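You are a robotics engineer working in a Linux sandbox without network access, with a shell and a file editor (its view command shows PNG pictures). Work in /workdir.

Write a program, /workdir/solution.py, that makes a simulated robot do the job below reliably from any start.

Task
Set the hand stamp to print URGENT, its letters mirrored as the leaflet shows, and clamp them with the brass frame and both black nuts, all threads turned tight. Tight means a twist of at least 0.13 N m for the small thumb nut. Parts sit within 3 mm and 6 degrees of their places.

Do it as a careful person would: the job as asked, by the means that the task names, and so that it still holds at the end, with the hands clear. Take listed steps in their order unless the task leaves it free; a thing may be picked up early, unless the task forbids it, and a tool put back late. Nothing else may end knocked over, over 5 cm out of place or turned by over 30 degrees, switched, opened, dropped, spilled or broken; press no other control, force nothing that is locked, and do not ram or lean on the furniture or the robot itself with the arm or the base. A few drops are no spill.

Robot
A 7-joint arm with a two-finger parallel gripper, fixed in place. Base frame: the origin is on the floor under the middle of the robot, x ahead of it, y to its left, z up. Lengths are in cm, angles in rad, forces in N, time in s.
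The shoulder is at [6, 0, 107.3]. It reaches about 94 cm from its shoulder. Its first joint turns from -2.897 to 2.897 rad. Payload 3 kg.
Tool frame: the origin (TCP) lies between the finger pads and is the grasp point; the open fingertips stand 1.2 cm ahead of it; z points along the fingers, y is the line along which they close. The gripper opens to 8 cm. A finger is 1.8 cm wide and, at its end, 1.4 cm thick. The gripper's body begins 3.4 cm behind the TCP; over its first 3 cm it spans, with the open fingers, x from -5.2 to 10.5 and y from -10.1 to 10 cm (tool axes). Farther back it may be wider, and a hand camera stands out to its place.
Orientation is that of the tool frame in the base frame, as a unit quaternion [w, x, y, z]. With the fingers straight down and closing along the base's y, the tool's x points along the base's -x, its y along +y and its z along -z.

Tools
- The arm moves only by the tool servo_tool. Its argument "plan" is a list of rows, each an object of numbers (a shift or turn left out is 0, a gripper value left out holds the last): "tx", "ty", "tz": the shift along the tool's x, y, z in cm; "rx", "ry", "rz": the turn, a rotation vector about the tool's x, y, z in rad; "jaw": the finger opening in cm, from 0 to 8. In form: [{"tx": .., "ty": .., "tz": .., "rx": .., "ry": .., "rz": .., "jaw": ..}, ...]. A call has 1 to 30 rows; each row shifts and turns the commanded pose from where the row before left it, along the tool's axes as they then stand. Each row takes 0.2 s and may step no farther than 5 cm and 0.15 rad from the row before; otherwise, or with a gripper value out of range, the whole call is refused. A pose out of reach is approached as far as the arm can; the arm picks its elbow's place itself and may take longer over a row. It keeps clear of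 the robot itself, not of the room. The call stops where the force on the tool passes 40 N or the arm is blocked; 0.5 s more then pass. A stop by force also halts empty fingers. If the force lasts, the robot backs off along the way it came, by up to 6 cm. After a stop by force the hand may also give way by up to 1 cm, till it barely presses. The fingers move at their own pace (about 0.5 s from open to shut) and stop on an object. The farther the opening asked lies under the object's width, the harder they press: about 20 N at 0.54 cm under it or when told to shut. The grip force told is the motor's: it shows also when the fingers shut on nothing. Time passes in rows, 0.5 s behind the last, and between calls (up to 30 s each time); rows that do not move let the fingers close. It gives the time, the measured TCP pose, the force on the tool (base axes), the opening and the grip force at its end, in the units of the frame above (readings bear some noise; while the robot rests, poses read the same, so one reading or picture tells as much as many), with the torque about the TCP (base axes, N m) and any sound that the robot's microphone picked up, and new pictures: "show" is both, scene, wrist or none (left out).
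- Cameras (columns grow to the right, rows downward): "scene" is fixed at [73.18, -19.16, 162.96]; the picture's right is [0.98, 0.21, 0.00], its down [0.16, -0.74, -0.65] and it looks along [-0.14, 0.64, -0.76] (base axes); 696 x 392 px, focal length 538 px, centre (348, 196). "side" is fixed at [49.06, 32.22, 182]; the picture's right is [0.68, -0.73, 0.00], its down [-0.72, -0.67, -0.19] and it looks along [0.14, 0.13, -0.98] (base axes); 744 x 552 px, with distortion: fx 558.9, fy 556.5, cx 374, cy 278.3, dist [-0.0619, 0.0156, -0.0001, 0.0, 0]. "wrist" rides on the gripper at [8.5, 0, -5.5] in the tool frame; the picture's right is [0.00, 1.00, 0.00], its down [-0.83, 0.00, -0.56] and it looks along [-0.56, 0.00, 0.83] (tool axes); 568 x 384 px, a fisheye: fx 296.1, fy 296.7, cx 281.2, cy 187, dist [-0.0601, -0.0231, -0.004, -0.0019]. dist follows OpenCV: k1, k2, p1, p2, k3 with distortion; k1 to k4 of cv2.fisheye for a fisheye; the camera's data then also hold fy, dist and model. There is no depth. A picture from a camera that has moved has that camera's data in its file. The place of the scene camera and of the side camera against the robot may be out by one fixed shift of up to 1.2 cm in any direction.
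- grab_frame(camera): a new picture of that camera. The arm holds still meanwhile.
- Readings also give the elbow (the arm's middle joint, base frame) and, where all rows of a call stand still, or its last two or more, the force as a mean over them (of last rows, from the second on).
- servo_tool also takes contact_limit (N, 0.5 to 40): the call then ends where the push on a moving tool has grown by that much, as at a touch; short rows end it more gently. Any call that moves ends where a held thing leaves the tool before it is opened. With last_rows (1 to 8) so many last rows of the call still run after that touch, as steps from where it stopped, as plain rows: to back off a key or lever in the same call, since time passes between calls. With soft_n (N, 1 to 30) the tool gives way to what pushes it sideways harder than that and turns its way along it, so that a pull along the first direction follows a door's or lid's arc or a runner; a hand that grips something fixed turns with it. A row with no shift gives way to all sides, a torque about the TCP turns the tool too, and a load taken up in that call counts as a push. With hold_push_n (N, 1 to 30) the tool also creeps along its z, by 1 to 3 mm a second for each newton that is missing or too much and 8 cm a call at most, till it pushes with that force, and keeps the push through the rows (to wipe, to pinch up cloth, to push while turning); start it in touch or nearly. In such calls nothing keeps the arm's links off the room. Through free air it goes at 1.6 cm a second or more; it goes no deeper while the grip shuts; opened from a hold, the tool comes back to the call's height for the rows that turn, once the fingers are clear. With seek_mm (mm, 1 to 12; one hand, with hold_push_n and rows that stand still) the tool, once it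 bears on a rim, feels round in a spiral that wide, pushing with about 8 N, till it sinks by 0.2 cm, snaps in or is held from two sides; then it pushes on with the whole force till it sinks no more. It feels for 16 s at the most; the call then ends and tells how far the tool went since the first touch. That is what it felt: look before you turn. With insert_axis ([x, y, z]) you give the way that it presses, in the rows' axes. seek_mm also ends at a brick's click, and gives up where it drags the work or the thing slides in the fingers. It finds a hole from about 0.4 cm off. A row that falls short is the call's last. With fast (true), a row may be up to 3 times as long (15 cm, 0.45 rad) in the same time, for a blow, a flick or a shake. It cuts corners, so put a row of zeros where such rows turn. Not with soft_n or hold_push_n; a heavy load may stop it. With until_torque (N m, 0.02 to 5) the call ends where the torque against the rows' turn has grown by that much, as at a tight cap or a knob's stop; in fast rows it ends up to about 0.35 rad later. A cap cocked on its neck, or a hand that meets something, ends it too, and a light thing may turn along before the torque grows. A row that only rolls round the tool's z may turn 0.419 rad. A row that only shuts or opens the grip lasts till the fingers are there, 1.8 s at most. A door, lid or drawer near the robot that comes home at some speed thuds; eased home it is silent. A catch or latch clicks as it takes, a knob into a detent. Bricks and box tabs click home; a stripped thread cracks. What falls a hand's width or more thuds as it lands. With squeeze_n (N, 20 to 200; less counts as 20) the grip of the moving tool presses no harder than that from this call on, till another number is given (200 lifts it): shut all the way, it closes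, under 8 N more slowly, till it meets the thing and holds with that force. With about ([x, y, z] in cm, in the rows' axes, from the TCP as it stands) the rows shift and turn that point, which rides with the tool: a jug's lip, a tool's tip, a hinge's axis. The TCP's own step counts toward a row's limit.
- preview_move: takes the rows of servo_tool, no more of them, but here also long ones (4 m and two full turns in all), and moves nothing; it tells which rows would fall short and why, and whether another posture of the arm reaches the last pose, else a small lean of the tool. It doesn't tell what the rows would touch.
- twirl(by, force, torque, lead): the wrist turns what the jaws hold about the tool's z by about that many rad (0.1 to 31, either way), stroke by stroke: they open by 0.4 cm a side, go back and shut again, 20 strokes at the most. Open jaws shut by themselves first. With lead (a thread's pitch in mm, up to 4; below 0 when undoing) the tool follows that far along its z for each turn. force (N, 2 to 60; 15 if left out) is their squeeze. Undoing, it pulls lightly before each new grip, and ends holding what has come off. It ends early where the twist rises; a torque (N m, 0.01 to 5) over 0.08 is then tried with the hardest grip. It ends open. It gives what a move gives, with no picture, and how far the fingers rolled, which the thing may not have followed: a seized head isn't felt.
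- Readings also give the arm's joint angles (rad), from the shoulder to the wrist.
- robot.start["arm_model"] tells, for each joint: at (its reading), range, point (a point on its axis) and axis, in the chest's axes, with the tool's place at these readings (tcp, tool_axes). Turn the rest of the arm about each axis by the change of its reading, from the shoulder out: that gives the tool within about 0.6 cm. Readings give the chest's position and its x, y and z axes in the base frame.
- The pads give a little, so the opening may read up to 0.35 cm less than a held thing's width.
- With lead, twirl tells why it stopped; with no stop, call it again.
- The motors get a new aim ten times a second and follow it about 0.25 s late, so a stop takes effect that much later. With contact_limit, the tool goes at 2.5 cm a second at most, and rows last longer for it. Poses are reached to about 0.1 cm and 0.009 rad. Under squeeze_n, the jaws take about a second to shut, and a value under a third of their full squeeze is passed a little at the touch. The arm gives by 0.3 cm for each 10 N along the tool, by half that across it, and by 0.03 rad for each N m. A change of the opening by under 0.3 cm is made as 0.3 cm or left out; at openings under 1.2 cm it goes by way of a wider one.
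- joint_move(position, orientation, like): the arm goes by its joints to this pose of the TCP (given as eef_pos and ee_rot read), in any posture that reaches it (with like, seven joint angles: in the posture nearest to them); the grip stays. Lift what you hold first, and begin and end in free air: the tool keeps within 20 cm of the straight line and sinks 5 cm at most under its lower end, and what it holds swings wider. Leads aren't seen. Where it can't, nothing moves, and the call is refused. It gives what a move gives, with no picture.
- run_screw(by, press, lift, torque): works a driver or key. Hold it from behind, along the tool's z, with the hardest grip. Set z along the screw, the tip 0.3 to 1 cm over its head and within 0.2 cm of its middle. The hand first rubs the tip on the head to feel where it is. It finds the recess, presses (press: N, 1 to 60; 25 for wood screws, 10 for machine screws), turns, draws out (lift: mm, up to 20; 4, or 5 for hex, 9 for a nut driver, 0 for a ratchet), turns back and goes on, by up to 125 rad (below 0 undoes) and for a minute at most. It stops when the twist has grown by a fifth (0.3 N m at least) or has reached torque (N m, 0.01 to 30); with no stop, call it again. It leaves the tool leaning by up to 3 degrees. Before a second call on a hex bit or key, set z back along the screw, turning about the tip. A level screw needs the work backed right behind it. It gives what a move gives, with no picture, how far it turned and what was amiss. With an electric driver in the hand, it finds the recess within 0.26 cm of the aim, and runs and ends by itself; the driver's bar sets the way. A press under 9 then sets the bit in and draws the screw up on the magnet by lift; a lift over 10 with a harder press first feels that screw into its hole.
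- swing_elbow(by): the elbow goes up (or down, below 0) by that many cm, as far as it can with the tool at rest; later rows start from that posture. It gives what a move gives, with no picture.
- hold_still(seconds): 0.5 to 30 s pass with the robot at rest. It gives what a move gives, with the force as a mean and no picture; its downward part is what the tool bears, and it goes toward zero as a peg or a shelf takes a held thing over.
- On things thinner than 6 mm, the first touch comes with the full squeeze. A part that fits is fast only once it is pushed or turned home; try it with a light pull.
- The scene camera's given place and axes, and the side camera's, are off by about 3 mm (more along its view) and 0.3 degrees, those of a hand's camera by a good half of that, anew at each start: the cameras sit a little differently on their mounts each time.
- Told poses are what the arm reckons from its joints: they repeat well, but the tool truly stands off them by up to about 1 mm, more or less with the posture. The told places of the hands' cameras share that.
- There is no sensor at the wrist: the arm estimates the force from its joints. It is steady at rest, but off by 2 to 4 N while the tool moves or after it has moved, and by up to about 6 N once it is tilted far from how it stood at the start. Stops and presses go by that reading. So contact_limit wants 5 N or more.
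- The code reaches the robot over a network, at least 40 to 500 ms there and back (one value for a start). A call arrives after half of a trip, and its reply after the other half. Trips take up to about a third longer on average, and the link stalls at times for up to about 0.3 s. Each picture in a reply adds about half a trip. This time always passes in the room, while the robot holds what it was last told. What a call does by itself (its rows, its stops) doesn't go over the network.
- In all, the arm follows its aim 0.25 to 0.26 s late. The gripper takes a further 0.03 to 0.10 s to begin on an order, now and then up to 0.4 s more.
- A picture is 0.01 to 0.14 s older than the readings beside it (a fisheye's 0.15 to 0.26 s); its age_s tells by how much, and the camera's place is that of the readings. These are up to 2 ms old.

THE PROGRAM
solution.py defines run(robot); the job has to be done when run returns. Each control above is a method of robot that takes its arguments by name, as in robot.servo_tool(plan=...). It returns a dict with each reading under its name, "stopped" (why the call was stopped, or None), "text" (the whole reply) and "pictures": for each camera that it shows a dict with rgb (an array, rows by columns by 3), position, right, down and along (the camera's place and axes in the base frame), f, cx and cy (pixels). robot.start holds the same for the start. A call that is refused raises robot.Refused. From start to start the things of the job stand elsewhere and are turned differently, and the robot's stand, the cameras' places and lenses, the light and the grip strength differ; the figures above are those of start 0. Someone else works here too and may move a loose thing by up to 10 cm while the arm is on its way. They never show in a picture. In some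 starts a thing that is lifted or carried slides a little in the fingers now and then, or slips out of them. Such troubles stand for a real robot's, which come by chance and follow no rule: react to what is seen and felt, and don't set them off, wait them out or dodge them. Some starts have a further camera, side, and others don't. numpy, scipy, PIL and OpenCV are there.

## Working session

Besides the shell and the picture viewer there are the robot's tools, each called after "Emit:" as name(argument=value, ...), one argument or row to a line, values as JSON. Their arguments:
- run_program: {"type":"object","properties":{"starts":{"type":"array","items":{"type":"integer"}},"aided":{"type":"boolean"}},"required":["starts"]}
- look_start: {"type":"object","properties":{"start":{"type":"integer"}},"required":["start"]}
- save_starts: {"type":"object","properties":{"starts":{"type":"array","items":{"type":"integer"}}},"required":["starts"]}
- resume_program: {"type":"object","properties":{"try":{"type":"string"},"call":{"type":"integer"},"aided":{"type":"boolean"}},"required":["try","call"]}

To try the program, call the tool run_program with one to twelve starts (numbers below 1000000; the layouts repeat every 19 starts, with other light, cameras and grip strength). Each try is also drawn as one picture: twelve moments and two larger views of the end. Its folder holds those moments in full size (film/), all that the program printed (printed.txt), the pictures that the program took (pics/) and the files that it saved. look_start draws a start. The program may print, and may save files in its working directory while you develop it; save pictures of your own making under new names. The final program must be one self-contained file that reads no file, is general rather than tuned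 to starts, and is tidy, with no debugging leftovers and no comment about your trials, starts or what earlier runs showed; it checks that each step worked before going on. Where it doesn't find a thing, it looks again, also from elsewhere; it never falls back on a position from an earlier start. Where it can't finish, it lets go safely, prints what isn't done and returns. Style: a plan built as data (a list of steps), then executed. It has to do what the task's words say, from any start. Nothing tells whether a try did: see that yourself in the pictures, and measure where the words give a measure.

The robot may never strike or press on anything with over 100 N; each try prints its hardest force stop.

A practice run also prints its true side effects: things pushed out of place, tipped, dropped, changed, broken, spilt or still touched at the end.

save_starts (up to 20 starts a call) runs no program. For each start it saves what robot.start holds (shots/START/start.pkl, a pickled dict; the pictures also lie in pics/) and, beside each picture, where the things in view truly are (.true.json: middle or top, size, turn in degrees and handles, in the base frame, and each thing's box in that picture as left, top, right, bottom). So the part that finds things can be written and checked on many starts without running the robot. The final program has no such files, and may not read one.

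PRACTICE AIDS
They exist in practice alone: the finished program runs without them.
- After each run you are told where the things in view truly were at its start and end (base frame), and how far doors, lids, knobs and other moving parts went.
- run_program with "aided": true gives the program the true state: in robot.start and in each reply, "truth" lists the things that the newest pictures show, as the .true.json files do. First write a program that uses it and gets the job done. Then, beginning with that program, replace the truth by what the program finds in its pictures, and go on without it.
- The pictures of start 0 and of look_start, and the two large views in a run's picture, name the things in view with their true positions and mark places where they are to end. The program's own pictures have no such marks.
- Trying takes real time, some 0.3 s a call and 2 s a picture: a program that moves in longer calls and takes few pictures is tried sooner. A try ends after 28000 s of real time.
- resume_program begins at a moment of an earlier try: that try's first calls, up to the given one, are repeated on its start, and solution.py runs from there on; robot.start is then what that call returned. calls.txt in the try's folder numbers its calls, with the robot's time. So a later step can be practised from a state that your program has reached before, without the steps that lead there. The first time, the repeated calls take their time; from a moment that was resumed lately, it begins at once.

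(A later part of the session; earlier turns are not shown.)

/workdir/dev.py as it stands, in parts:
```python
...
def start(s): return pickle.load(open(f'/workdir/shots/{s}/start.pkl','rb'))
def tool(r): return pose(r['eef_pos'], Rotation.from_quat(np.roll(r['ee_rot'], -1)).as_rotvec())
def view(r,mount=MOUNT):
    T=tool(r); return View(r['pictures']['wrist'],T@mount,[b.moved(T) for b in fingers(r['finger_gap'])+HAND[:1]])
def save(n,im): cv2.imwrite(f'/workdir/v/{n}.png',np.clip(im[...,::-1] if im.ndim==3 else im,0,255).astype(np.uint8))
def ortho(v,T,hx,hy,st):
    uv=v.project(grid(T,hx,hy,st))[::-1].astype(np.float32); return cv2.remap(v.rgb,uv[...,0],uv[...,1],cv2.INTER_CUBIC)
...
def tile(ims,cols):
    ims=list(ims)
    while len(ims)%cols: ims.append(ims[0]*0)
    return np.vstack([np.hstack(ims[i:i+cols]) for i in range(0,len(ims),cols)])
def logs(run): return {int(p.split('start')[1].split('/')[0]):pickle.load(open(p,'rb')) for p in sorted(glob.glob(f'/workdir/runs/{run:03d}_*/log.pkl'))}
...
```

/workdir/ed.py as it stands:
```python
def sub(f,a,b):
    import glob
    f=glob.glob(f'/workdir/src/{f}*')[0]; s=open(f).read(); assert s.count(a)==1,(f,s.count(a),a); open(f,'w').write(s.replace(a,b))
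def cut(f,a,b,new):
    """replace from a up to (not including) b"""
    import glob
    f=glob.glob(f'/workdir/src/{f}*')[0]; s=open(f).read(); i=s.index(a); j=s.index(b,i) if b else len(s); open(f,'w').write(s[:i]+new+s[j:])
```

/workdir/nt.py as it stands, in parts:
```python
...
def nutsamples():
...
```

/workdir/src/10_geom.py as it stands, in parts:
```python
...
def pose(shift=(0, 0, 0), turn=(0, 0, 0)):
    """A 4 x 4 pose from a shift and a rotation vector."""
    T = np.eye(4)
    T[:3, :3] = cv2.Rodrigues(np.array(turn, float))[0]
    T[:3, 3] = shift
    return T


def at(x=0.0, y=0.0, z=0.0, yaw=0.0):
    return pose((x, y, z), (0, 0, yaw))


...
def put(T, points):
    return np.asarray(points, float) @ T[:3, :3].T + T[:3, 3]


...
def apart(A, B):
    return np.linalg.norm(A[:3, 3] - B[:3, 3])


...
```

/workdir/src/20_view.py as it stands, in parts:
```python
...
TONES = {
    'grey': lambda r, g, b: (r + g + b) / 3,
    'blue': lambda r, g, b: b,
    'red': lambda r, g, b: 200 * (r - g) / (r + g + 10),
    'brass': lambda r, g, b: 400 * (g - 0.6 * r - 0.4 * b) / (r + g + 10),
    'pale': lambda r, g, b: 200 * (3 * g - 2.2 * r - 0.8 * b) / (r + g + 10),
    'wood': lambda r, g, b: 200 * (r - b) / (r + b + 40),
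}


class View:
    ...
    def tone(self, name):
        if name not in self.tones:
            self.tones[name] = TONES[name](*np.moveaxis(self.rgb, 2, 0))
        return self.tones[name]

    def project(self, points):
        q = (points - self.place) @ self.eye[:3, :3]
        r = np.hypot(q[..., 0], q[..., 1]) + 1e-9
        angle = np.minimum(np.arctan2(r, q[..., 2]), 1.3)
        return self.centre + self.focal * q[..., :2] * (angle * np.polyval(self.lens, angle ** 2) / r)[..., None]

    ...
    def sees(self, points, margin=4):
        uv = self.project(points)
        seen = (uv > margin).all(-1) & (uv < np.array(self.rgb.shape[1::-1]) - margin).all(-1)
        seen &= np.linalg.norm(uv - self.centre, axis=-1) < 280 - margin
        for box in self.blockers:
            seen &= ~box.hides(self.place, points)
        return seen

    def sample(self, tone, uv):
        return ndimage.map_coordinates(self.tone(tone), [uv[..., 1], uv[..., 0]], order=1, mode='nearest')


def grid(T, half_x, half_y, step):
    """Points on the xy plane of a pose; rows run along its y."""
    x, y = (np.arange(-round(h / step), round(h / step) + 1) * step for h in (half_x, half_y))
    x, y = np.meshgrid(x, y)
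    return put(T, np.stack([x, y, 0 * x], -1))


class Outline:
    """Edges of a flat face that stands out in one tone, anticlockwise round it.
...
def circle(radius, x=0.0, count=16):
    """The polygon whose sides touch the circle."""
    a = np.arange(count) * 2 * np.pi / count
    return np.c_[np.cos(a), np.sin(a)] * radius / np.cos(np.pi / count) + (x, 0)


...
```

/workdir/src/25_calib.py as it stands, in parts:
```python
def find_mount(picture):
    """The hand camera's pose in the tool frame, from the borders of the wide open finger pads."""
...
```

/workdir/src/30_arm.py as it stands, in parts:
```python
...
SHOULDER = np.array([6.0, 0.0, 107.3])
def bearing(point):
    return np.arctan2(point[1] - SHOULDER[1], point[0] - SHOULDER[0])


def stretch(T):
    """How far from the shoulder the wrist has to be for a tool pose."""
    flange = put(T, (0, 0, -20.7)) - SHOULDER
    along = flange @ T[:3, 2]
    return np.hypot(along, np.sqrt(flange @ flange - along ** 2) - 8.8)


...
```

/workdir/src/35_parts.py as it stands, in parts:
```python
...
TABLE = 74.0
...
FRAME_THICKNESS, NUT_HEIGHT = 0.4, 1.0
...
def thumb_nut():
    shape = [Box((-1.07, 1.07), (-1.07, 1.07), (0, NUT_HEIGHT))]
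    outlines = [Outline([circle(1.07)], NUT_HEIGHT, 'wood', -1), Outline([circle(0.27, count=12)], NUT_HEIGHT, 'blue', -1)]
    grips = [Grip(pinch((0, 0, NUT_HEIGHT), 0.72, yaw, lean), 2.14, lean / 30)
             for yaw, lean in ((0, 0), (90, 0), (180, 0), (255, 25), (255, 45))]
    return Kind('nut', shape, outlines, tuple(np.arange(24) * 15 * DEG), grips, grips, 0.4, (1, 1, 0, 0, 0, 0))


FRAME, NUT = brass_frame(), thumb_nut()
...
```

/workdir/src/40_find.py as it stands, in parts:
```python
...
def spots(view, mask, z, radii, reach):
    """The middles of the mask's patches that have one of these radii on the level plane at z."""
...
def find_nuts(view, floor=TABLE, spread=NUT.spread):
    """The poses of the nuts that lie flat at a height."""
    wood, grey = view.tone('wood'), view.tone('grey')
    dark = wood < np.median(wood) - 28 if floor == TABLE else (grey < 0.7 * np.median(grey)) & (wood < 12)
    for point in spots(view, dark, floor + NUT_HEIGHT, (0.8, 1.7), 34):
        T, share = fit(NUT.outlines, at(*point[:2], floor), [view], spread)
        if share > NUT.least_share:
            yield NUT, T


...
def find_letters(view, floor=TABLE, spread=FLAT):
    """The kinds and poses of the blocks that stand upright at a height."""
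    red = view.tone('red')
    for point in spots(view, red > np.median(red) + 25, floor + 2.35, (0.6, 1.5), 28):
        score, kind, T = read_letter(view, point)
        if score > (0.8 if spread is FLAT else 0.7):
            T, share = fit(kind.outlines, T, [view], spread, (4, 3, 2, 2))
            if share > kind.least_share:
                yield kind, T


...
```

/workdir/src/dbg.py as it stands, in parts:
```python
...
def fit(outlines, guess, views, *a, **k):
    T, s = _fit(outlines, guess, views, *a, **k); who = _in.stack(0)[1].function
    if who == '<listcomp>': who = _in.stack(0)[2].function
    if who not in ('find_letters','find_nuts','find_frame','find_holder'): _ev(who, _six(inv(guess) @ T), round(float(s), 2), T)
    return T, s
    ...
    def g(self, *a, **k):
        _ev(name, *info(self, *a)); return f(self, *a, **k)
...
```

View /workdir/v/n.png

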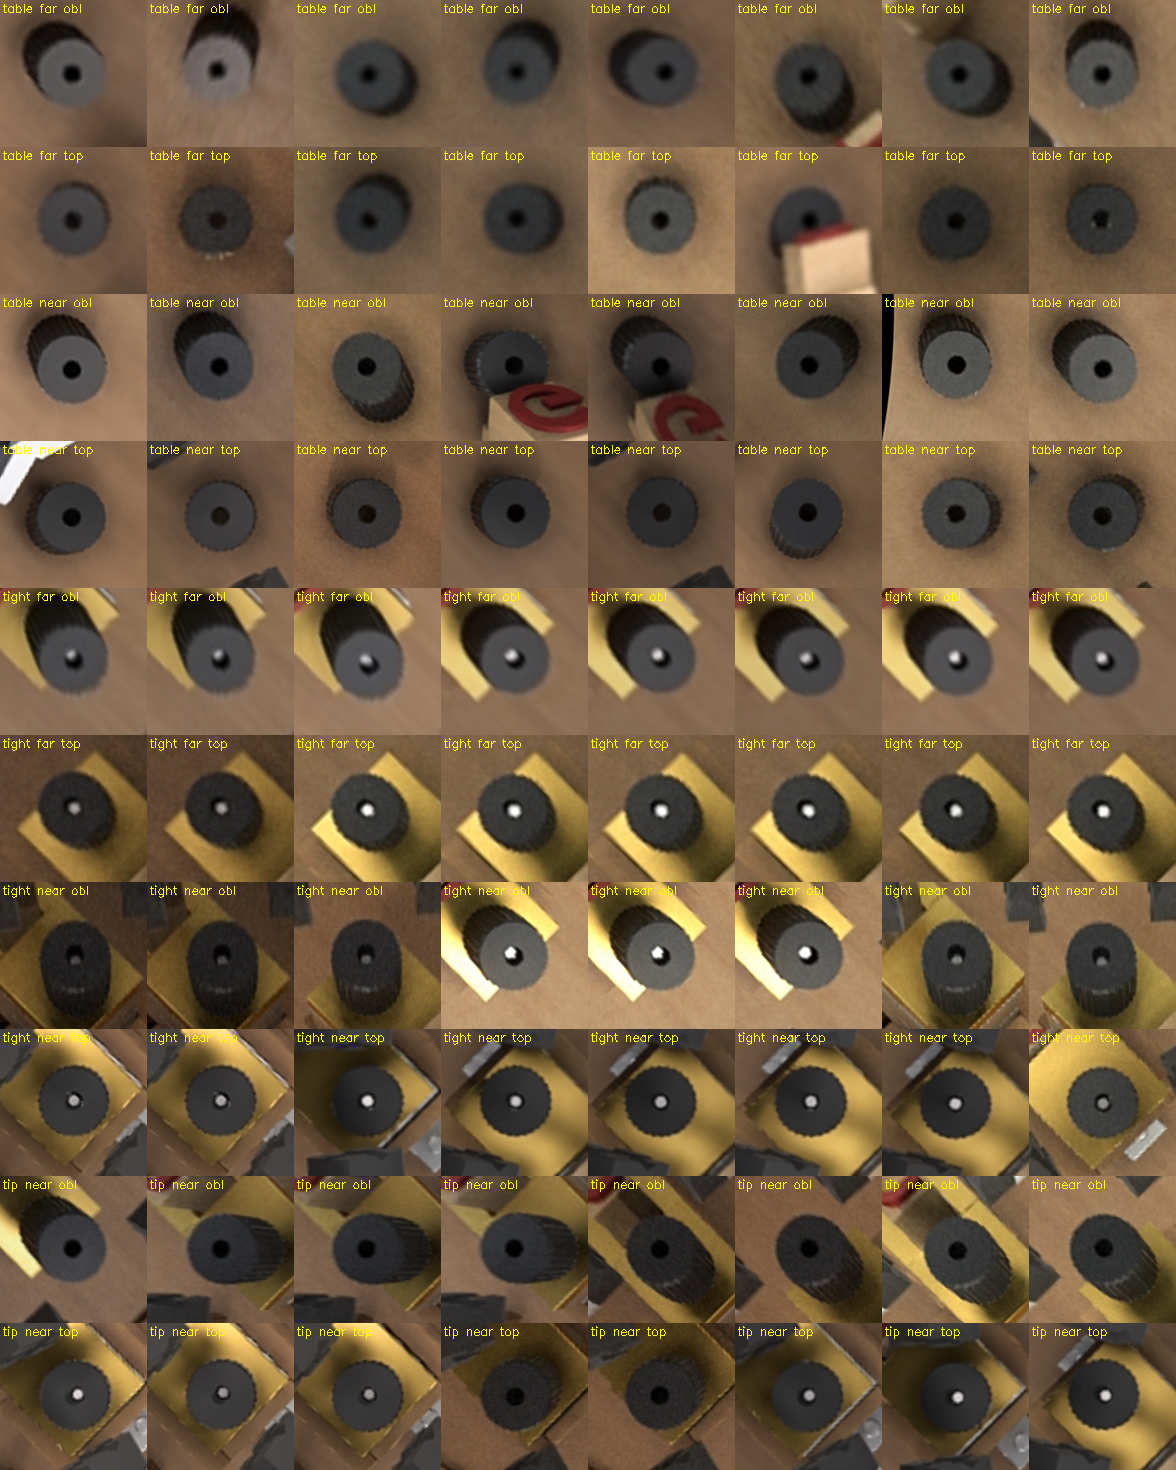

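```bash
cd /workdir && cat > t.py <<'E'
from nt import *
S=nutsamples()
TONES['r']=lambda r,g,b:r
TONES['2rb']=lambda r,g,b:2*r-b
TONES['32']=lambda r,g,b:1.5*r-b
TONES['lg']=lambda r,g,b:100*np.log(np.maximum(2*r-b,0)+20)
hole=Outline([circle(0.27, count=12)], NUT_HEIGHT, 'blue', -1)
V={'old':NUT.outlines}
for t in ('r','2rb','32','lg'):
    V[t+' wall']=[Outline([circle(1.07)],1,t,-1,wall=1.0)]
V['2rb wall hole']=V['2rb wall']+[hole]
for name,o in V.items():
    R=collections.defaultdict(list)
    for cat,v,c in S:
        P=at(*c[:2],c[2]-0.5); sp=(1,1,0,0,0,0) if 'table' in cat or 'held' in cat else (0.1,0.1,0.3,0,0,0)
        T,sh=fit(o,P@at(0.08,-0.05),[v],sp,(6,3,2,2)); e=T[:3,3]-P[:3,3]; u=(v.place-c)[:2]; u/=np.linalg.norm(u)
        R[cat].append((sh,e[:2]@u,np.cross(np.r_[u,0],e)[2],e[2]))
    print(name)
    for cat in sorted(R):
        a=np.array(R[cat]); print(f'  {cat:16}{len(a):4} share',np.percentile(a[:,0],[5,50]).round(2),'mean',a[:,1:].mean(0).round(2),'sd',a[:,1:].std(0).round(2))
E
python3 t.py
```

```text
old
  held near obl     24 share [ 0.460  0.580] mean [-0.040  0.010  0.000] sd [ 0.050  0.040  0.000]
  held near top     11 share [ 0.400  0.620] mean [ 0.010  0.010  0.000] sd [ 0.030  0.040  0.000]
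  table far obl     89 share [ 0.640  0.820] mean [ 0.060  0.000  0.000] sd [ 0.070  0.060  0.000]
  table far top     67 share [ 0.680  0.860] mean [ 0.020 -0.000  0.000] sd [ 0.060  0.050  0.000]
  table near obl    27 share [ 0.540  0.640] mean [ 0.010 -0.010  0.000] sd [ 0.050  0.040  0.000]
  table near top    28 share [ 0.450  0.710] mean [-0.010 -0.000  0.000] sd [ 0.040  0.040  0.000]
  tight far obl      7 share [ 0.490  0.570] mean [-0.090 -0.040 -0.120] sd [ 0.010  0.010  0.050]
  tight far top      6 share [ 0.220  0.320] mean [ 0.030 -0.030 -0.040] sd [ 0.030  0.020  0.040]
  tight near obl     6 share [ 0.380  0.460] mean [-0.020  0.010 -0.080] sd [ 0.070  0.030  0.060]
  tight near top     7 share [ 0.580  0.710] mean [-0.040  0.030 -0.360] sd [ 0.030  0.030  0.130]
  tip near obl      13 share [ 0.430  0.500] mean [ 0.010  0.010 -0.010] sd [ 0.070  0.020  0.080]
  tip near top      10 share [ 0.590  0.710] mean [-0.010  0.020 -0.140] sd [ 0.030  0.030  0.120]
r wall
  held near obl     24 share [ 0.050  0.590] mean [-0.040  0.010  0.000] sd [ 0.070  0.050  0.000]
  held near top     11 share [ 0.000  0.580] mean [ 0.020  0.010  0.000] sd [ 0.040  0.050  0.000]
  table far obl     89 share [ 0.650  1.000] mean [ 0.010  0.000  0.000] sd [ 0.070  0.060  0.000]
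  table far top     67 share [ 0.750  1.000] mean [-0.000 -0.000  0.000] sd [ 0.050  0.050  0.000]
  table near obl    27 share [ 0.430  0.810] mean [-0.020 -0.010  0.000] sd [ 0.050  0.040  0.000]
  table near top    28 share [ 0.620  0.880] mean [ 0.000  0.000  0.000] sd [ 0.040  0.040  0.000]
  tight far obl      7 share [ 1.000  1.000] mean [-0.100 -0.040 -0.060] sd [ 0.010  0.020  0.050]
  tight far top      6 share [ 0.830  0.880] mean [ 0.030 -0.030  0.070] sd [ 0.010  0.030  0.020]
  tight near obl     6 share [ 0.690  0.780] mean [-0.050  0.000 -0.060] sd [ 0.070  0.040  0.050]
  tight near top     7 share [ 0.260  1.000] mean [-0.000  0.010 -0.070] sd [ 0.030  0.030  0.030]
  tip near obl      13 share [ 0.560  0.620] mean [-0.000  0.010 -0.050] sd [ 0.080  0.030  0.050]
  tip near top      10 share [ 0.250  0.720] mean [ 0.020  0.010 -0.060] sd [ 0.030  0.030  0.070]
2rb wall
  held near obl     24 share [ 0.050  0.640] mean [-0.050  0.010  0.000] sd [ 0.060  0.040  0.000]
  held near top     11 share [ 0.580  0.710] mean [ 0.020  0.030  0.000] sd [ 0.030  0.030  0.000]
  table far obl     89 share [ 0.680  1.000] mean [ 0.010  0.000  0.000] sd [ 0.070  0.070  0.000]
  table far top     67 share [ 0.750  1.000] mean [-0.000 -0.000  0.000] sd [ 0.050  0.050  0.000]
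  table near obl    27 share [ 0.520  0.810] mean [-0.010 -0.010  0.000] sd [ 0.050  0.030  0.000]
  table near top    28 share [ 0.650  0.880] mean [ 0.010  0.000  0.000] sd [ 0.040  0.040  0.000]
  tight far obl      7 share [ 1.000  1.000] mean [-0.100 -0.040 -0.060] sd [ 0.010  0.020  0.050]
  tight far top      6 share [ 0.880  0.910] mean [ 0.030 -0.030  0.070] sd [ 0.010  0.030  0.020]
  tight near obl     6 share [ 0.690  0.720] mean [-0.050 -0.000 -0.060] sd [ 0.070  0.030  0.060]
  tight near top     7 share [ 0.810  1.000] mean [-0.000  0.020 -0.070] sd [ 0.030  0.030  0.040]
  tip near obl      13 share [ 0.480  0.620] mean [-0.010  0.010 -0.050] sd [ 0.070  0.030  0.050]
  tip near top      10 share [ 0.750  0.880] mean [ 0.010  0.020 -0.060] sd [ 0.020  0.030  0.060]
32 wall
  held near obl     24 share [ 0.000  0.620] mean [-0.050  0.000  0.000] sd [ 0.060  0.050  0.000]
  held near top     11 share [ 0.000  0.640] mean [ 0.020  0.020  0.000] sd [ 0.030  0.030  0.000]
  table far obl     89 share [ 0.680  1.000] mean [ 0.010  0.000  0.000] sd [ 0.070  0.060  0.000]
  table far top     67 share [ 0.710  1.000] mean [-0.000 -0.000  0.000] sd [ 0.050  0.050  0.000]
  table near obl    27 share [ 0.560  0.880] mean [-0.010 -0.010  0.000] sd [ 0.050  0.030  0.000]
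  table near top    28 share [ 0.690  0.880] mean [ 0.010  0.000  0.000] sd [ 0.040  0.040  0.000]
  tight far obl      7 share [ 1.000  1.000] mean [-0.100 -0.040 -0.060] sd [ 0.010  0.020  0.050]
  tight far top      6 share [ 0.940  0.940] mean [ 0.020 -0.030  0.060] sd [ 0.010  0.030  0.030]
  tight near obl     6 share [ 0.640  0.720] mean [-0.050 -0.000 -0.060] sd [ 0.070  0.030  0.060]
  tight near top     7 share [ 0.960  1.000] mean [-0.000  0.020 -0.070] sd [ 0.030  0.030  0.040]
  tip near obl      13 share [ 0.540  0.620] mean [-0.010  0.010 -0.060] sd [ 0.070  0.030  0.050]
  tip near top      10 share [ 0.810  0.940] mean [ 0.010  0.010 -0.070] sd [ 0.020  0.030  0.060]
lg wall
  held near obl     24 share [ 0.050  0.570] mean [-0.060  0.000  0.000] sd [ 0.070  0.040  0.000]
  held near top     11 share [ 0.520  0.690] mean [ 0.020  0.030  0.000] sd [ 0.040  0.030  0.000]
  table far obl     89 share [ 0.560  0.940] mean [ 0.000  0.000  0.000] sd [ 0.070  0.060  0.000]
  table far top     67 share [ 0.690  0.940] mean [ 0.000 -0.000  0.000] sd [ 0.050  0.050  0.000]
  table near obl    27 share [ 0.370  0.690] mean [-0.020 -0.010  0.000] sd [ 0.050  0.040  0.000]
  table near top    28 share [ 0.560  0.780] mean [ 0.010  0.000  0.000] sd [ 0.040  0.040  0.000]
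  tight far obl      7 share [ 0.940  1.000] mean [-0.120 -0.040 -0.070] sd [ 0.010  0.010  0.050]
  tight far top      6 share [ 0.830  0.940] mean [-0.010 -0.030  0.010] sd [ 0.010  0.030  0.030]
  tight near obl     6 share [ 0.120  0.660] mean [-0.070  0.000 -0.090] sd [ 0.080  0.030  0.050]
  tight near top     7 share [ 0.810  0.940] mean [-0.020  0.020 -0.190] sd [ 0.030  0.030  0.030]
  tip near obl      13 share [ 0.260  0.560] mean [-0.020  0.000 -0.070] sd [ 0.060  0.020  0.050]
  tip near top      10 share [ 0.620  0.810] mean [-0.000  0.020 -0.120] sd [ 0.030  0.030  0.080]
2rb wall hole
  held near obl     24 share [ 0.580  0.690] mean [-0.040  0.010  0.000] sd [ 0.050  0.040  0.000]
  held near top     11 share [ 0.600  0.730] mean [ 0.010  0.020  0.000] sd [ 0.020  0.040  0.000]
  table far obl     89 share [ 0.870  1.000] mean [ 0.010 -0.000  0.000] sd [ 0.070  0.060  0.000]
  table far top     67 share [ 0.860  1.000] mean [-0.000 -0.000  0.000] sd [ 0.050  0.050  0.000]
  table near obl    27 share [ 0.580  0.820] mean [-0.010 -0.010  0.000] sd [ 0.050  0.040  0.000]
  table near top    28 share [ 0.680  0.880] mean [-0.010 -0.000  0.000] sd [ 0.040  0.040  0.000]
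  tight far obl      7 share [ 0.860  0.890] mean [-0.100 -0.040 -0.030] sd [ 0.010  0.020  0.050]
  tight far top      6 share [ 0.710  0.730] mean [-0.000 -0.030  0.070] sd [ 0.010  0.030  0.030]
  tight near obl     6 share [ 0.620  0.770] mean [-0.090  0.000 -0.060] sd [ 0.050  0.040  0.060]
  tight near top     7 share [ 0.830  0.930] mean [-0.010  0.020 -0.090] sd [ 0.030  0.030  0.040]
  tip near obl      13 share [ 0.630  0.750] mean [-0.020  0.010 -0.040] sd [ 0.060  0.030  0.060]
  tip near top      10 share [ 0.680  0.790] mean [ 0.000  0.020 -0.070] sd [ 0.020  0.030  0.070]
```

```bash
cd /workdir && python3 - <<'E'
from ed import *
sub('20',"""    'wood': lambda r, g, b: 200 * (r - b) / (r + b + 40),
""","""    'wood': lambda r, g, b: 200 * (r - b) / (r + b + 40),
    'warm': lambda r, g, b: 2 * r - b,
""")
sub('35',"""    outlines = [Outline([circle(1.07)], NUT_HEIGHT, 'wood', -1), Outline([circle(0.27, count=12)], NUT_HEIGHT, 'blue', -1)]
""","""    outlines = [Outline([circle(1.07, count=24)], NUT_HEIGHT, 'warm', -1, wall=NUT_HEIGHT),
                Outline([circle(0.27, count=12)], NUT_HEIGHT, 'blue', -1)]
""")
E
cat fal.py; cat > t.py <<'E'
from nt import *
S=nutsamples()
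R=collections.defaultdict(list); miss=[]
for cat,v,c in S:
    P=at(*c[:2],c[2]-0.5); sp=(1,1,0,0,0,0) if 'table' in cat or 'held' in cat else (0.1,0.1,0.3,0,0,0)
    T,sh=fit(NUT.outlines,P@at(0.08,-0.05),[v],sp,(6,3,2,2)); e=T[:3,3]-P[:3,3]; u=(v.place-c)[:2]; u/=np.linalg.norm(u)
    R[cat].append((sh,e[:2]@u,np.cross(np.r_[u,0],e)[2],e[2]))
    if 'table' in cat:
        F=[T for k,T in find_nuts(v) if apart(T,P)<0.5]
        if not F: miss.append((cat,v,c,sh))
for cat in sorted(R):
    a=np.array(R[cat]); print(f'  {cat:16}{len(a):4} share',np.percentile(a[:,0],[0,5,50]).round(2),'mean',a[:,1:].mean(0).round(2),'sd',a[:,1:].std(0).round(2))
ims=[]
for cat,v,c,sh in miss:
    G=at(*c[:2],c[2]+0.5); im=ortho(v,G,3.5,3.5,0.05).copy(); w=v.tone('wood')
    m=(v.sample('wood',v.project(grid(G,3.5,3.5,0.05)))<np.median(w)-28)[::-1]
    cv2.putText(im,f'{cat[6:]} {sh:.2f} {np.median(w):.0f}',(2,12),0,0.4,(255,255,0),1)
    ims+=[im,np.dstack([m]*3)*255.]
print(len(miss)); save('n',tile(ims,8))
E
python3 t.py
```

```text
from dev import *
def samples():
    out=[]
    for run in (28,):
        for s,L in logs(run).items():
            m=find_mount(L[0][1]['pictures']['wrist'])
            for i,(t,r) in enumerate(L):
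                if not r.get('pictures') or i==0: continue
                v=view(r,m)
                for th in r['truth']:
                    if ('block' in th['name'] or 'nut' in th['name']) and 'centre' in th and th['centre'][2]>70:
                        c=np.array(th['centre']); ray=v.place-c
                        if v.sees(grid(pose(c),1.5,1.5,1.5)).all() and np.linalg.norm(ray)<min(28,1.6*ray[2]): out.append((s,i,v,th))
    return out
if __name__=='__main__':
    S=[x for x in samples() if x[3]['tilt']>20 and not('nut' in x[3]['name'] and x[3]['tilt']>170)]
    print(len(S)); import collections; print(collections.Counter((s,th['name'],th['tilt']) for s,i,v,th in S))
    ims=[]; seen=collections.Counter()
    for s,i,v,th in S:
        k=(s,th['name']); seen[k]+=1
        if seen[k]>2: continue
        u=np.int32(v.project(np.array(th['centre']))); 
        g=lambda a: cv2.resize(cv2.getRectSubPix(np.float32(a),(70,70),tuple(map(float,u))),(140,140))
        row=[g(v.rgb)]
        for tn,sc in (('grey',1.3),('pale',5),('red',2),('wood',2.5)):
            a=g(v.tone(tn)); row.append(np.dstack([(a-np.median(a))*sc+110]*3))
        ims.append(np.hstack(row))
    save('a',tile(ims,2))
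  held near obl     24 share [ 0.470  0.530  0.750] mean [-0.040  0.010  0.000] sd [ 0.050  0.040  0.000]
  held near top     11 share [ 0.620  0.660  0.750] mean [ 0.010  0.010  0.000] sd [ 0.030  0.040  0.000]
  table far obl     89 share [ 0.000  0.870  1.000] mean [ 0.010 -0.000  0.000] sd [ 0.070  0.060  0.000]
  table far top     67 share [ 0.670  0.810  1.000] mean [-0.000 -0.000  0.000] sd [ 0.050  0.050  0.000]
  table near obl    27 share [ 0.530  0.660  0.890] mean [-0.010 -0.010  0.000] sd [ 0.050  0.040  0.000]
  table near top    28 share [ 0.560  0.570  0.930] mean [-0.010  0.000  0.000] sd [ 0.040  0.040  0.000]
  tight far obl      7 share [ 0.890  0.890  0.920] mean [-0.110 -0.040 -0.040] sd [ 0.010  0.020  0.050]
  tight far top      6 share [ 0.640  0.650  0.740] mean [-0.010 -0.030  0.040] sd [ 0.010  0.030  0.030]
  tight near obl     6 share [ 0.580  0.590  0.760] mean [-0.090  0.000 -0.080] sd [ 0.050  0.040  0.050]
  tight near top     7 share [ 0.750  0.790  0.940] mean [-0.010  0.020 -0.100] sd [ 0.030  0.030  0.020]
  tip near obl      13 share [ 0.670  0.700  0.830] mean [-0.050  0.010 -0.070] sd [ 0.060  0.030  0.050]
  tip near top      10 share [ 0.690  0.710  0.820] mean [-0.010  0.020 -0.090] sd [ 0.020  0.030  0.070]
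24
```

View /workdir/v/n.png

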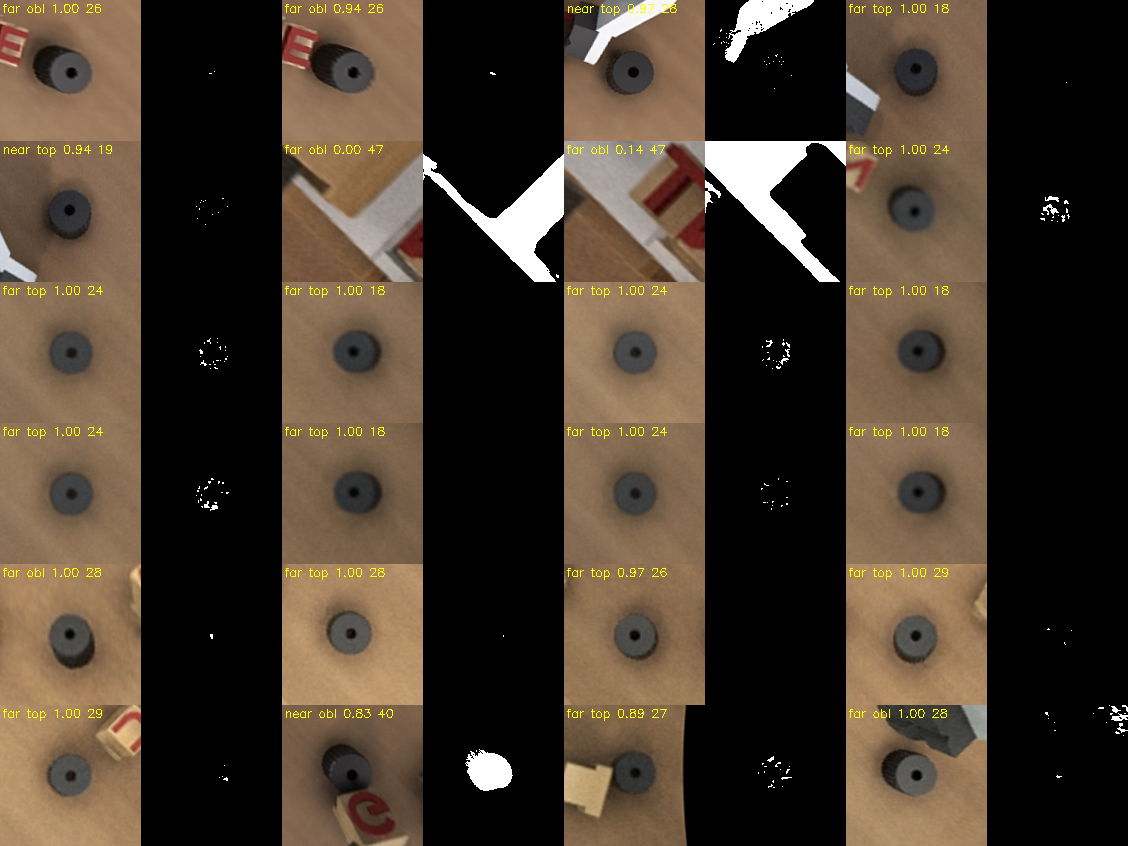

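```bash
cd /workdir && python3 - <<'E'
from ed import *
sub('20',"""    def project(self, points):
""","""    def over_table(self, name):
        \"\"\"A tone, counted from the level that it has on the table's wood.\"\"\"
        wood = self.tone('wood')[::4, ::4]
        low, high = np.percentile(wood, (65, 85))
        return self.tone(name) - np.median(self.tone(name)[::4, ::4][(wood >= low) & (wood <= high)])

    def project(self, points):
""")
cut('40',"""    wood, grey = view.tone('wood'), view.tone('grey')""","""    for point in spots(view, dark""","""    dark = view.over_table('wood') < -26
    if floor > TABLE:
        dark &= view.over_table('grey') < -25
""")
sub('40',"""    red = view.tone('red')
    for point in spots(view, red > np.median(red) + 25,""","""    for point in spots(view, view.over_table('red') > 22,""")
E
cat > t.py <<'E'
from dev import *
import collections
M={}
R=collections.defaultdict(list); miss=[]; false=[]
n=0
for run in range(12,32):
  for s,L in logs(run).items():
    p=L[0][1].get('pictures',{}).get('wrist')
    if L[0][1]['time_s']==0 and p is not None: M[s]=find_mount(p)
    if M.get(s) is None: continue
    for i,(t,r) in enumerate(L):
        if not r.get('pictures') or 'wrist' not in r['pictures'] or i==0 or not r.get('truth'): continue
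        v=view(r,M[s]); n+=1
        found=[*find_nuts(v),*find_letters(v)]
        things=[th for th in r['truth'] if ('nut' in th['name'] or 'block' in th['name']) and 'centre' in th]
        for k,T in found:
            near=[th for th in things if np.linalg.norm(np.array(th['centre'])[:2]-T[:2,3])<0.6 and th['centre'][2]<76 and ('nut' in th['name'])==(k is NUT) and th['tilt'] in ((0,180) if k is NUT else (0,))]
            if not near: false.append((run,s,i,k.name,v,T,fit(k.outlines,T,[v],k.spread)[1]))
        for th in things:
            c=np.array(th['centre']); ray=v.place-c; d=np.linalg.norm(ray); nut='nut' in th['name']
            if not(74<c[2]<75.4 and th['tilt'] in ((0,180) if nut else (0,))): continue
            if not(v.sees(grid(pose(c+(0,0,.5 if nut else 1.2)),1.2,1.2,1.2)).all() and d<min(27,1.8*ray[2])): continue
            ok=any(np.linalg.norm(c[:2]-T[:2,3])<0.5 for k,T in found)
            R[nut].append(ok)
            if not ok: miss.append((run,s,i,th['name'],v,pose(c-(0,0,.5 if nut else 1.2)),0))
print(n,{k:(len(a),np.mean(a)) for k,a in R.items()},len(false),len(miss))
for nm,A in (('n',miss),('a',false)):
    ims=[]
    for run,s,i,name,v,T,sh in A[::max(1,len(A)//48)][:60]:
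        im=ortho(v,at(*T[:2,3],75 if 'nut' in name else 76.3),3,3,0.05).copy()
        cv2.putText(im,f'{run} {s} {i} {name[-3:]} {sh:.2f}',(2,12),0,0.35,(255,255,0),1); ims.append(im)
    if ims: save(nm,tile(ims,10))
E
time python3 t.py
```

```text
650 {False: (716, np.float64(0.9972067039106145)), True: (208, np.float64(0.9807692307692307))} 97 6
real	4m20.572s
user	4m42.141s
sys	0m1.007s
```

View /workdir/v/n.png

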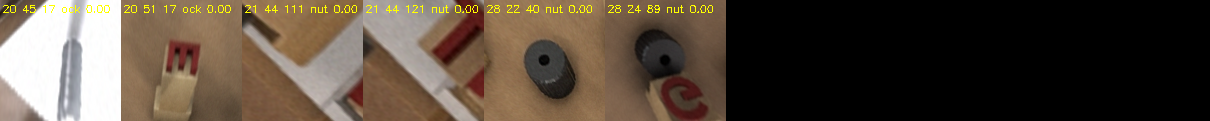

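View /workdir/v/a.png

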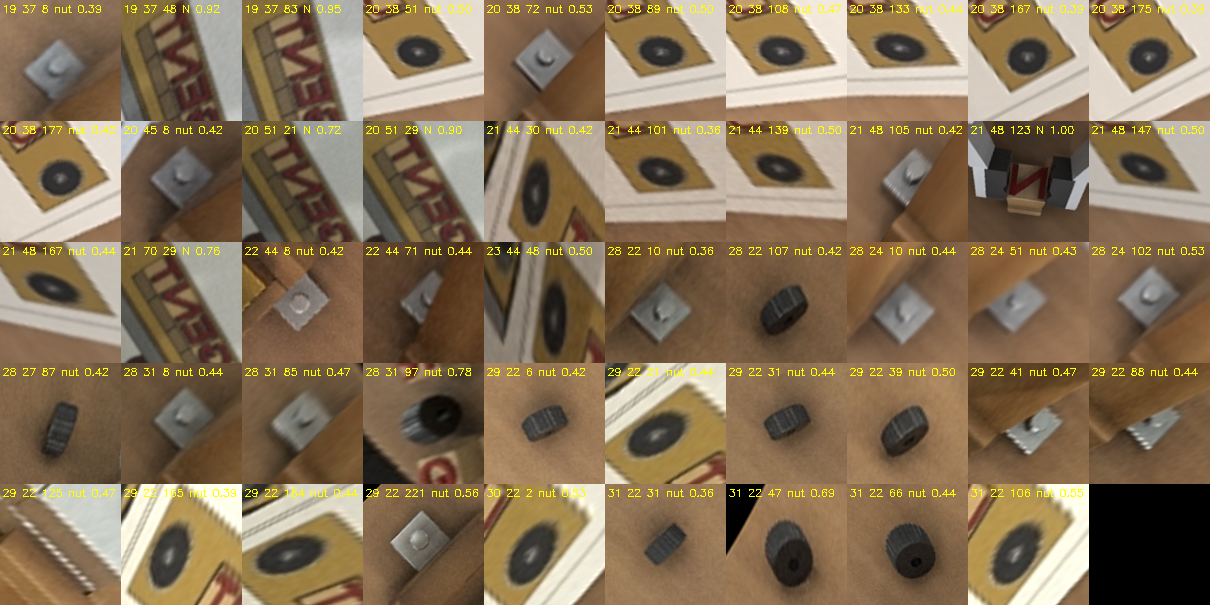

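```bash
cd /workdir && cat > t.py <<'E'
from dev import *
import collections
M={}
R=collections.defaultdict(list)
def holeness(v,T):
    ring=put(T,np.c_[circle(0.65),np.ones(16)]); g=lambda p: v.sample('grey',v.project(p))
    return g(put(T,[[0,0,1.0]]))[0]/np.percentile(g(ring),20)
for run in range(19,32):
  for s,L in logs(run).items():
    p=L[0][1].get('pictures',{}).get('wrist')
    if L[0][1]['time_s']==0 and p is not None: M[s]=find_mount(p)
    if M.get(s) is None: continue
    for i,(t,r) in enumerate(L):
        if not r.get('pictures') or 'wrist' not in r['pictures'] or i==0 or not r.get('truth'): continue
        v=view(r,M[s])
        things=[th for th in r['truth'] if ('nut' in th['name']) and 'centre' in th and 74<th['centre'][2]<76]
        if not things: continue
        for k,T in find_nuts(v):
            near=[th for th in things if np.linalg.norm(np.array(th['centre'])[:2]-T[:2,3])<1.5]
            cat='none' if not near else 'flat' if near[0]['tilt'] in (0,180) else 'rim'
            R[cat].append((fit(k.outlines,T,[v],k.spread)[1],holeness(v,T),fit(NUT.outlines[1:],T,[v],(0.05,0.05,0,0,0,0),(2,))[1]))
for k,a in R.items(): print(k,len(a)); print(np.percentile(a,[0,2,5,25,50,75,95,100],axis=0).T)
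print(np.array(R['rim']).T)
E
time python3 t.py
```

```text
flat 291
[[ 0.528  0.667  0.750  0.944  1.000  1.000  1.000  1.000]
 [ 0.000  0.002  0.010  0.052  0.096  0.198  0.419  0.573]
 [ 0.667  0.900  1.000  1.000  1.000  1.000  1.000  1.000]]
none 72
[[ 0.333  0.361  0.361  0.417  0.444  0.472  0.556  0.583]
 [ 0.456  0.560  0.742  0.963  1.012  1.242  1.681  1.978]
 [ 0.000  0.000  0.000  0.000  0.000  0.375  0.833  1.000]]
rim 13
[[ 0.361  0.374  0.394  0.417  0.444  0.500  0.728  0.778]
 [ 1.048  1.050  1.054  1.099  1.337  1.705  2.297  2.661]
 [ 0.000  0.000  0.000  0.000  0.000  0.000  0.000  0.000]]
[[ 0.417  0.417  0.778  0.472  0.417  0.500  0.444  0.500  0.361  0.583  0.694  0.444  0.444]
 [ 1.614  1.226  1.705  2.054  1.066  1.468  1.099  1.337  1.115  2.661  1.058  1.048  1.867]
 [ 0.000  0.000  0.000  0.000  0.000  0.000  0.000  0.000  0.000  0.000  0.000  0.000  0.000]]
real	3m38.856s
user	3m57.357s
sys	0m0.478s
```

```bash
cd /workdir && python3 - <<'E'
from ed import *
sub('40',"""        if share > NUT.least_share:
            yield NUT, T""","""        shows_hole = fit(NUT.outlines[1:], T, [view], NUT.spread, (2,))[1] > 0.6
        if share > NUT.least_share and (shows_hole or floor > TABLE):
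            yield NUT, T""")
sub('35',"grips, grips, 0.4, (1, 1, 0, 0, 0, 0))","grips, grips, 0.45, (1, 1, 0, 0, 0, 0))")
E
cat > t.py <<'E'
from dev import *
A=[]
for run in range(12,32):
  for s,L in logs(run).items():
    for i,(t,r) in enumerate(L):
        k=[k for k in r if 'joint' in k][0]
        T=tool(r); q=r[k]; b=bearing(T[:3,3]); z=T[:3,2]
        A.append((run,s,i,stretch(T),np.hypot(*(T[:2,3]-SHOULDER[:2])),T[2,3],np.degrees(np.arcsin(z[:2]@[np.cos(b),np.sin(b)])),np.degrees(np.arcsin(z[:2]@[-np.sin(b),np.cos(b)])),*q))
A=np.array(A); print(k,len(A))
np.set_printoptions(precision=2)
B=A[(A[:,13]<0.45)|(abs(A[:,12])>1.0)]
last=None
for b in B:
    key=(b[0],b[1],round(b[13],1))
    if key!=last: print(b[:3].astype(int),b[3:8].round(),b[8:])
    last=key
print(L[0][1]['arm_model'] if 'arm_model' in L[0][1] else start(0)['arm_model'])
E
python3 t.py | cut -c1-900 | tail -70
```

```text
[ 28  24  24] [ 34.00  50.00  81.00  48.00  23.00] [ 0.36  0.36 -0.16  2.50  2.40  0.80 -2.87]
[ 28  24  29] [42.00 51.00 80.00 -0.00 -0.00] [ 0.83  0.43 -0.28  2.35  0.30  0.40 -1.25]
[ 28  24  31] [43.00 51.00 76.00  0.00 -0.00] [ 0.80  0.51 -0.23  2.33  0.35  0.33 -1.26]
[ 28  24  34] [43.00 51.00 79.00  0.00 -0.00] [ 0.82  0.46 -0.26  2.34  0.32  0.37 -1.23]
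[ 28  24  39] [ 36.00  50.00  89.00  17.00 -11.00] [ 0.71  0.13 -0.19  2.53 -0.71  0.23 -1.94]
[ 28  24  41] [ 43.00  51.00  80.00   0.00   0.00] [ 0.76  0.43  0.22  2.33 -0.24  0.40 -2.27]
[ 28  24  43] [44.00 51.00 76.00 -0.00 -0.00] [ 0.79  0.52  0.18  2.31 -0.28  0.34 -2.23]
[ 28  24  46] [43.00 51.00 78.00 -0.00 -0.00] [ 0.76  0.46  0.21  2.33 -0.26  0.38 -2.24]
[ 28  24  59] [ 35.00  50.00  82.00  54.00   3.00] [ 2.15  1.06 -1.14  2.52  2.85  0.83 -1.94]
[ 28  24  61] [42.00 50.00 84.00  0.00 -0.00] [ 1.99  0.83 -1.23  2.29  1.11  0.89 -0.80]
[ 28  24  64] [54.00 62.00 80.00 -0.00  0.00] [ 1.57  1.07 -1.05  1.84  1.15  0.99 -0.58]
[ 28  24  70] [36.00 45.00 81.00 -0.00 -0.00] [ 1.87  0.65 -1.11  2.47  1.09  0.67 -1.97]
[ 28  24  71] [ 28.00  45.00  84.00  32.00 -11.00] [ 2.10  0.74 -1.11  2.52  2.27  0.22 -2.84]
[ 28  24  76] [49.00 57.00 79.00  0.00 -0.00] [ 1.60  0.87 -0.90  2.04  1.03  0.78 -1.53]
[ 28  24  78] [50.00 57.00 75.00  0.00 -0.00] [ 1.56  0.93 -0.85  2.01  1.09  0.74 -1.56]
[ 28  24  81] [49.00 57.00 77.00  0.00 -0.00] [ 1.58  0.89 -0.88  2.03  1.05  0.76 -1.54]
[ 28  24  82] [36.00 44.00 83.00 -0.00 -0.00] [ 2.24  0.85 -1.31  2.48  1.23  0.88  0.76]
[ 28  24  88] [49.00 57.00 79.00 -0.00  0.00] [ 1.55  0.92 -0.96  2.03  1.09  0.83  0.71]
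[ 28  24  92] [49.00 57.00 82.00 -0.00  0.00] [ 1.59  0.85 -1.01  2.05  1.02  0.85  0.74]
[ 28  24  93] [ 49.00  53.00  83.00 -11.00  17.00] [ 1.07  0.78 -1.01  2.05  1.02  1.19  0.24]
[ 28  24  95] [44.00 49.00 83.00 -8.00 18.00] [ 1.28  0.68 -1.04  2.22  1.05  1.09  0.30]
[ 28  24  97] [40.00 46.00 83.00 -5.00 19.00] [ 1.49  0.58 -1.07  2.35  1.09  0.99  0.40]
[ 28  24  99] [ 56.00  64.00  87.00   0.00  20.00] [ 1.45  0.81 -0.89  1.76  1.08  1.16  0.86]
[  28   24  101] [41.00 49.00 87.00 -0.00 20.00] [ 1.75  0.46 -1.07  2.33  1.02  0.93  0.72]
[  28   24  105] [66.00 71.00 87.00 -8.00 18.00] [ 0.80  1.05 -0.85  1.25  1.00  1.45  0.64]
[ 28  27  20] [ 38.00  54.00  81.00  54.00  13.00] [ 1.00  0.47 -0.49  2.39  2.68  0.77 -2.73]
[ 28  27  38] [40.00 48.00 76.00 -0.00  0.00] [ 1.58  0.58 -0.62  2.37  0.89  0.42 -0.01]
[ 28  27  79] [ 45.00  60.00  80.00  31.00 -30.00] [ 1.86  1.06 -0.84  2.20  0.83 -0.11  0.58]
[ 28  31  19] [36.00 45.00 85.00 -0.00  0.00] [ 0.38  0.18  0.50  2.57 -0.21  0.42 -1.28]
[ 28  31  40] [43.00 51.00 77.00 -0.00 -0.00] [ 1.08  0.50  0.03  2.32 -0.05  0.32  1.70]
[ 28  31  43] [43.00 51.00 79.00 -0.00 -0.00] [ 1.08  0.45  0.04  2.33 -0.04  0.36  1.70]
[ 28  31  45] [ 36.00  52.00  81.00  50.00  21.00] [ 0.46  0.39 -0.19  2.44  2.46  0.78 -2.84]
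[ 28  31  50] [38.00 47.00 80.00 -0.00  0.00] [ 1.20  0.37 -0.38  2.48  0.42  0.35 -0.58]
[ 28  31  56] [ 39.00  47.00  80.00   0.00   0.00] [ 1.23  0.37 -0.40  2.46  0.41  0.36 -0.45]
[ 28  31  70] [ 32.00  47.00  89.00  20.00   1.00] [ 0.39  0.07  0.33  2.71 -0.04  0.02 -3.16]
[ 28  31  72] [44.00 52.00 79.00 -0.00 -0.00] [ 0.63  0.46  0.19  2.31 -0.22  0.38 -2.92]
[ 28  31  74] [44.00 52.00 76.00  0.00 -0.00] [ 0.65  0.55  0.16  2.28 -0.26  0.33 -2.90]
[ 28  31  77] [44.00 52.00 78.00  0.00 -0.00] [ 0.63  0.50  0.18  2.30 -0.25  0.36 -2.91]
[ 28  31  78] [39.00 47.00 81.00  0.00 -0.00] [ 0.87  0.32 -0.11  2.48  0.09  0.34 -1.68]
[ 28  31  81] [ 39.00  47.00  84.00   0.00   0.00] [ 0.74  0.24  0.00  2.49  0.01  0.41 -1.62]
[ 29  22  13] [44.00 52.00 80.00  0.00 -0.00] [ 0.53  0.43  0.01  2.32 -0.02  0.39 -1.80]
[ 29  22  15] [44.00 52.00 76.00 -0.00 -0.00] [ 0.53  0.52  0.01  2.29 -0.02  0.33 -1.78]
[ 29  22  18] [44.00 52.00 78.00 -0.00 -0.00] [ 0.53  0.46  0.01  2.31 -0.03  0.37 -1.78]
[ 29  22  63] [ 42.00  54.00  79.00  13.00  21.00] [ 0.03  0.48  0.23  2.28  1.01  0.33 -2.04]
[ 29  22  87] [ 42.00  52.00  79.00  12.00 -42.00] [ 1.56  0.76 -0.90  2.32 -0.62  0.38 -0.94]
[ 29  22  89] [ 43.00  52.00  77.00  12.00 -42.00] [ 1.53  0.83 -0.86  2.30 -0.61  0.34 -0.91]
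[ 29  22  92] [ 43.00  52.00  79.00  12.00 -42.00] [ 1.55  0.77 -0.88  2.32 -0.63  0.37 -0.93]
[  29   22  101] [44.00 52.00 76.00 -0.00 -0.00] [ 0.57  0.54 -0.09  2.29  0.13  0.32 -2.03]
[  29   22  104] [44.00 52.00 78.00 -0.00 -0.00] [ 0.58  0.48 -0.09  2.30  0.11  0.36 -2.02]
[  29   22  111] [ 53.00  54.00  80.00 -13.00  42.00] [ 0.73  0.75 -0.54  1.87  1.03  1.38  0.40]
[  29   22  114] [ 54.00  54.00  76.00 -13.00  42.00] [ 0.70  0.83 -0.50  1.83  1.06  1.35  0.36]
[  29   22  117] [ 54.00  54.00  78.00 -13.00  42.00] [ 0.71  0.79 -0.51  1.85  1.03  1.36  0.38]
[  29   22  118] [ 46.00  55.00  80.00   7.00 -24.00] [ 1.63  0.91 -0.95  2.20  0.66  0.44  1.07]
[  29   22  150] [ 54.00  67.00  80.00  17.00 -10.00] [ 0.59  0.73 -0.30  1.92 -0.04  0.23 -2.44]
[  29   22  177] [40.00 49.00 80.00  0.00 -0.00] [ 1.40  0.67 -0.93  2.34  1.02  0.62  0.96]
[  29   22  215] [46.00 54.00 76.00  0.00 -0.00] [ 0.71  0.60 -0.35  2.20  0.50  0.42 -1.86]
[  29   22  252] [41.00 48.00 75.00 -0.00  0.00] [ 1.35  0.66 -0.68  2.33  1.00  0.48  0.61]
[ 31  22   3] [ 41.00  48.00  76.00   0.00   0.00] [ 1.36  0.67 -0.69  2.33  1.01  0.48  0.61]
[ 31  22  18] [67.00 74.00 88.00 -2.00 45.00] [ 0.56  1.03 -0.46  1.12  1.14  1.50  0.94]
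[ 31  22  27] [ 48.00  57.00  76.00   5.00 -24.00] [ 1.57  0.96 -0.85  2.11  0.61  0.44  1.18]
[ 31  22  46] [54.00 56.00 79.00 -9.00 44.00] [ 0.81  0.76 -0.48  1.84  1.08  1.32  0.48]
[ 31  22  77] [ 45.00  59.00  79.00  21.00  12.00] [ 0.33  0.61  0.47  2.26  0.36 -0.03 -0.99]
[ 31  22  79] [ 46.00  59.00  76.00  21.00  12.00] [ 0.34  0.70  0.46  2.23  0.34 -0.09 -1.00]
[  31   22  194] [22.00 35.00 81.00 19.00 -5.00] [ 2.13  0.56 -1.21  2.94 -0.86 -0.56 -1.99]
[  31   22  198] [ 42.00  56.00  79.00  25.00   4.00] [ 0.45  0.65 -0.03  1.94 -2.27 -0.21 -1.18]
[  31   22  200] [ 43.00  56.00  76.00  25.00   5.00] [ 0.34  0.72  0.09  1.92 -2.29 -0.14 -1.21]
[  31   22  203] [ 42.00  56.00  78.00  25.00   5.00] [ 0.41  0.68  0.02  1.94 -2.27 -0.18 -1.20]
[  31   22  209] [42.00 57.00 78.00 23.00 -2.00] [ 0.81  0.69 -0.41  1.94 -2.07 -0.27 -0.98]
[  31   22  213] [ 49.00  57.00  75.00   0.00   0.00] [ 0.86  0.65 -0.25  2.10  0.37  0.43  1.12]
{'at': [1.27828, -0.23143, 0.00855, 2.26614, 0.00192, 1.10724, 1.28561], 'range': [[-2.86234, 2.86234], [-1.72788, 1.72788], [-2.86234, 2.86234], [0.10472, 3.03687], [-2.86234, 2.86234], [-0.57596, 3.12414], [-3.64774, 2.07694]], 'point': [[6.0, 0.0, 0.0], [6.0, 0.0, 0.0], [3.91, -6.94, 30.76], [6.16, 0.77, 32.65], [16.84, 37.27, 22.85], [16.84, 37.27, 22.85], [19.31, 45.71, 12.15]], 'axis': [[0.0, 0.0, 1.0], [-0.9575, 0.2883, 0.0], [-0.0661, -0.2196, 0.9733], [-0.9599, 0.2803, -0.002], [0.2515, 0.8582, -0.4474], [-0.9597, 0.2811, -0.0003], [0.0002, -0.0004, -1.0]], 'slides': [False, False, False, False, False, False, False], 'tcp': [19.31, 45.71, 2.15], 'tool_axes': [[-1.0, -0.0003, -0.0002], [-0.0003, 1.0, -0.0004], [0.0002, -0.0004, -1.0]]}
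```

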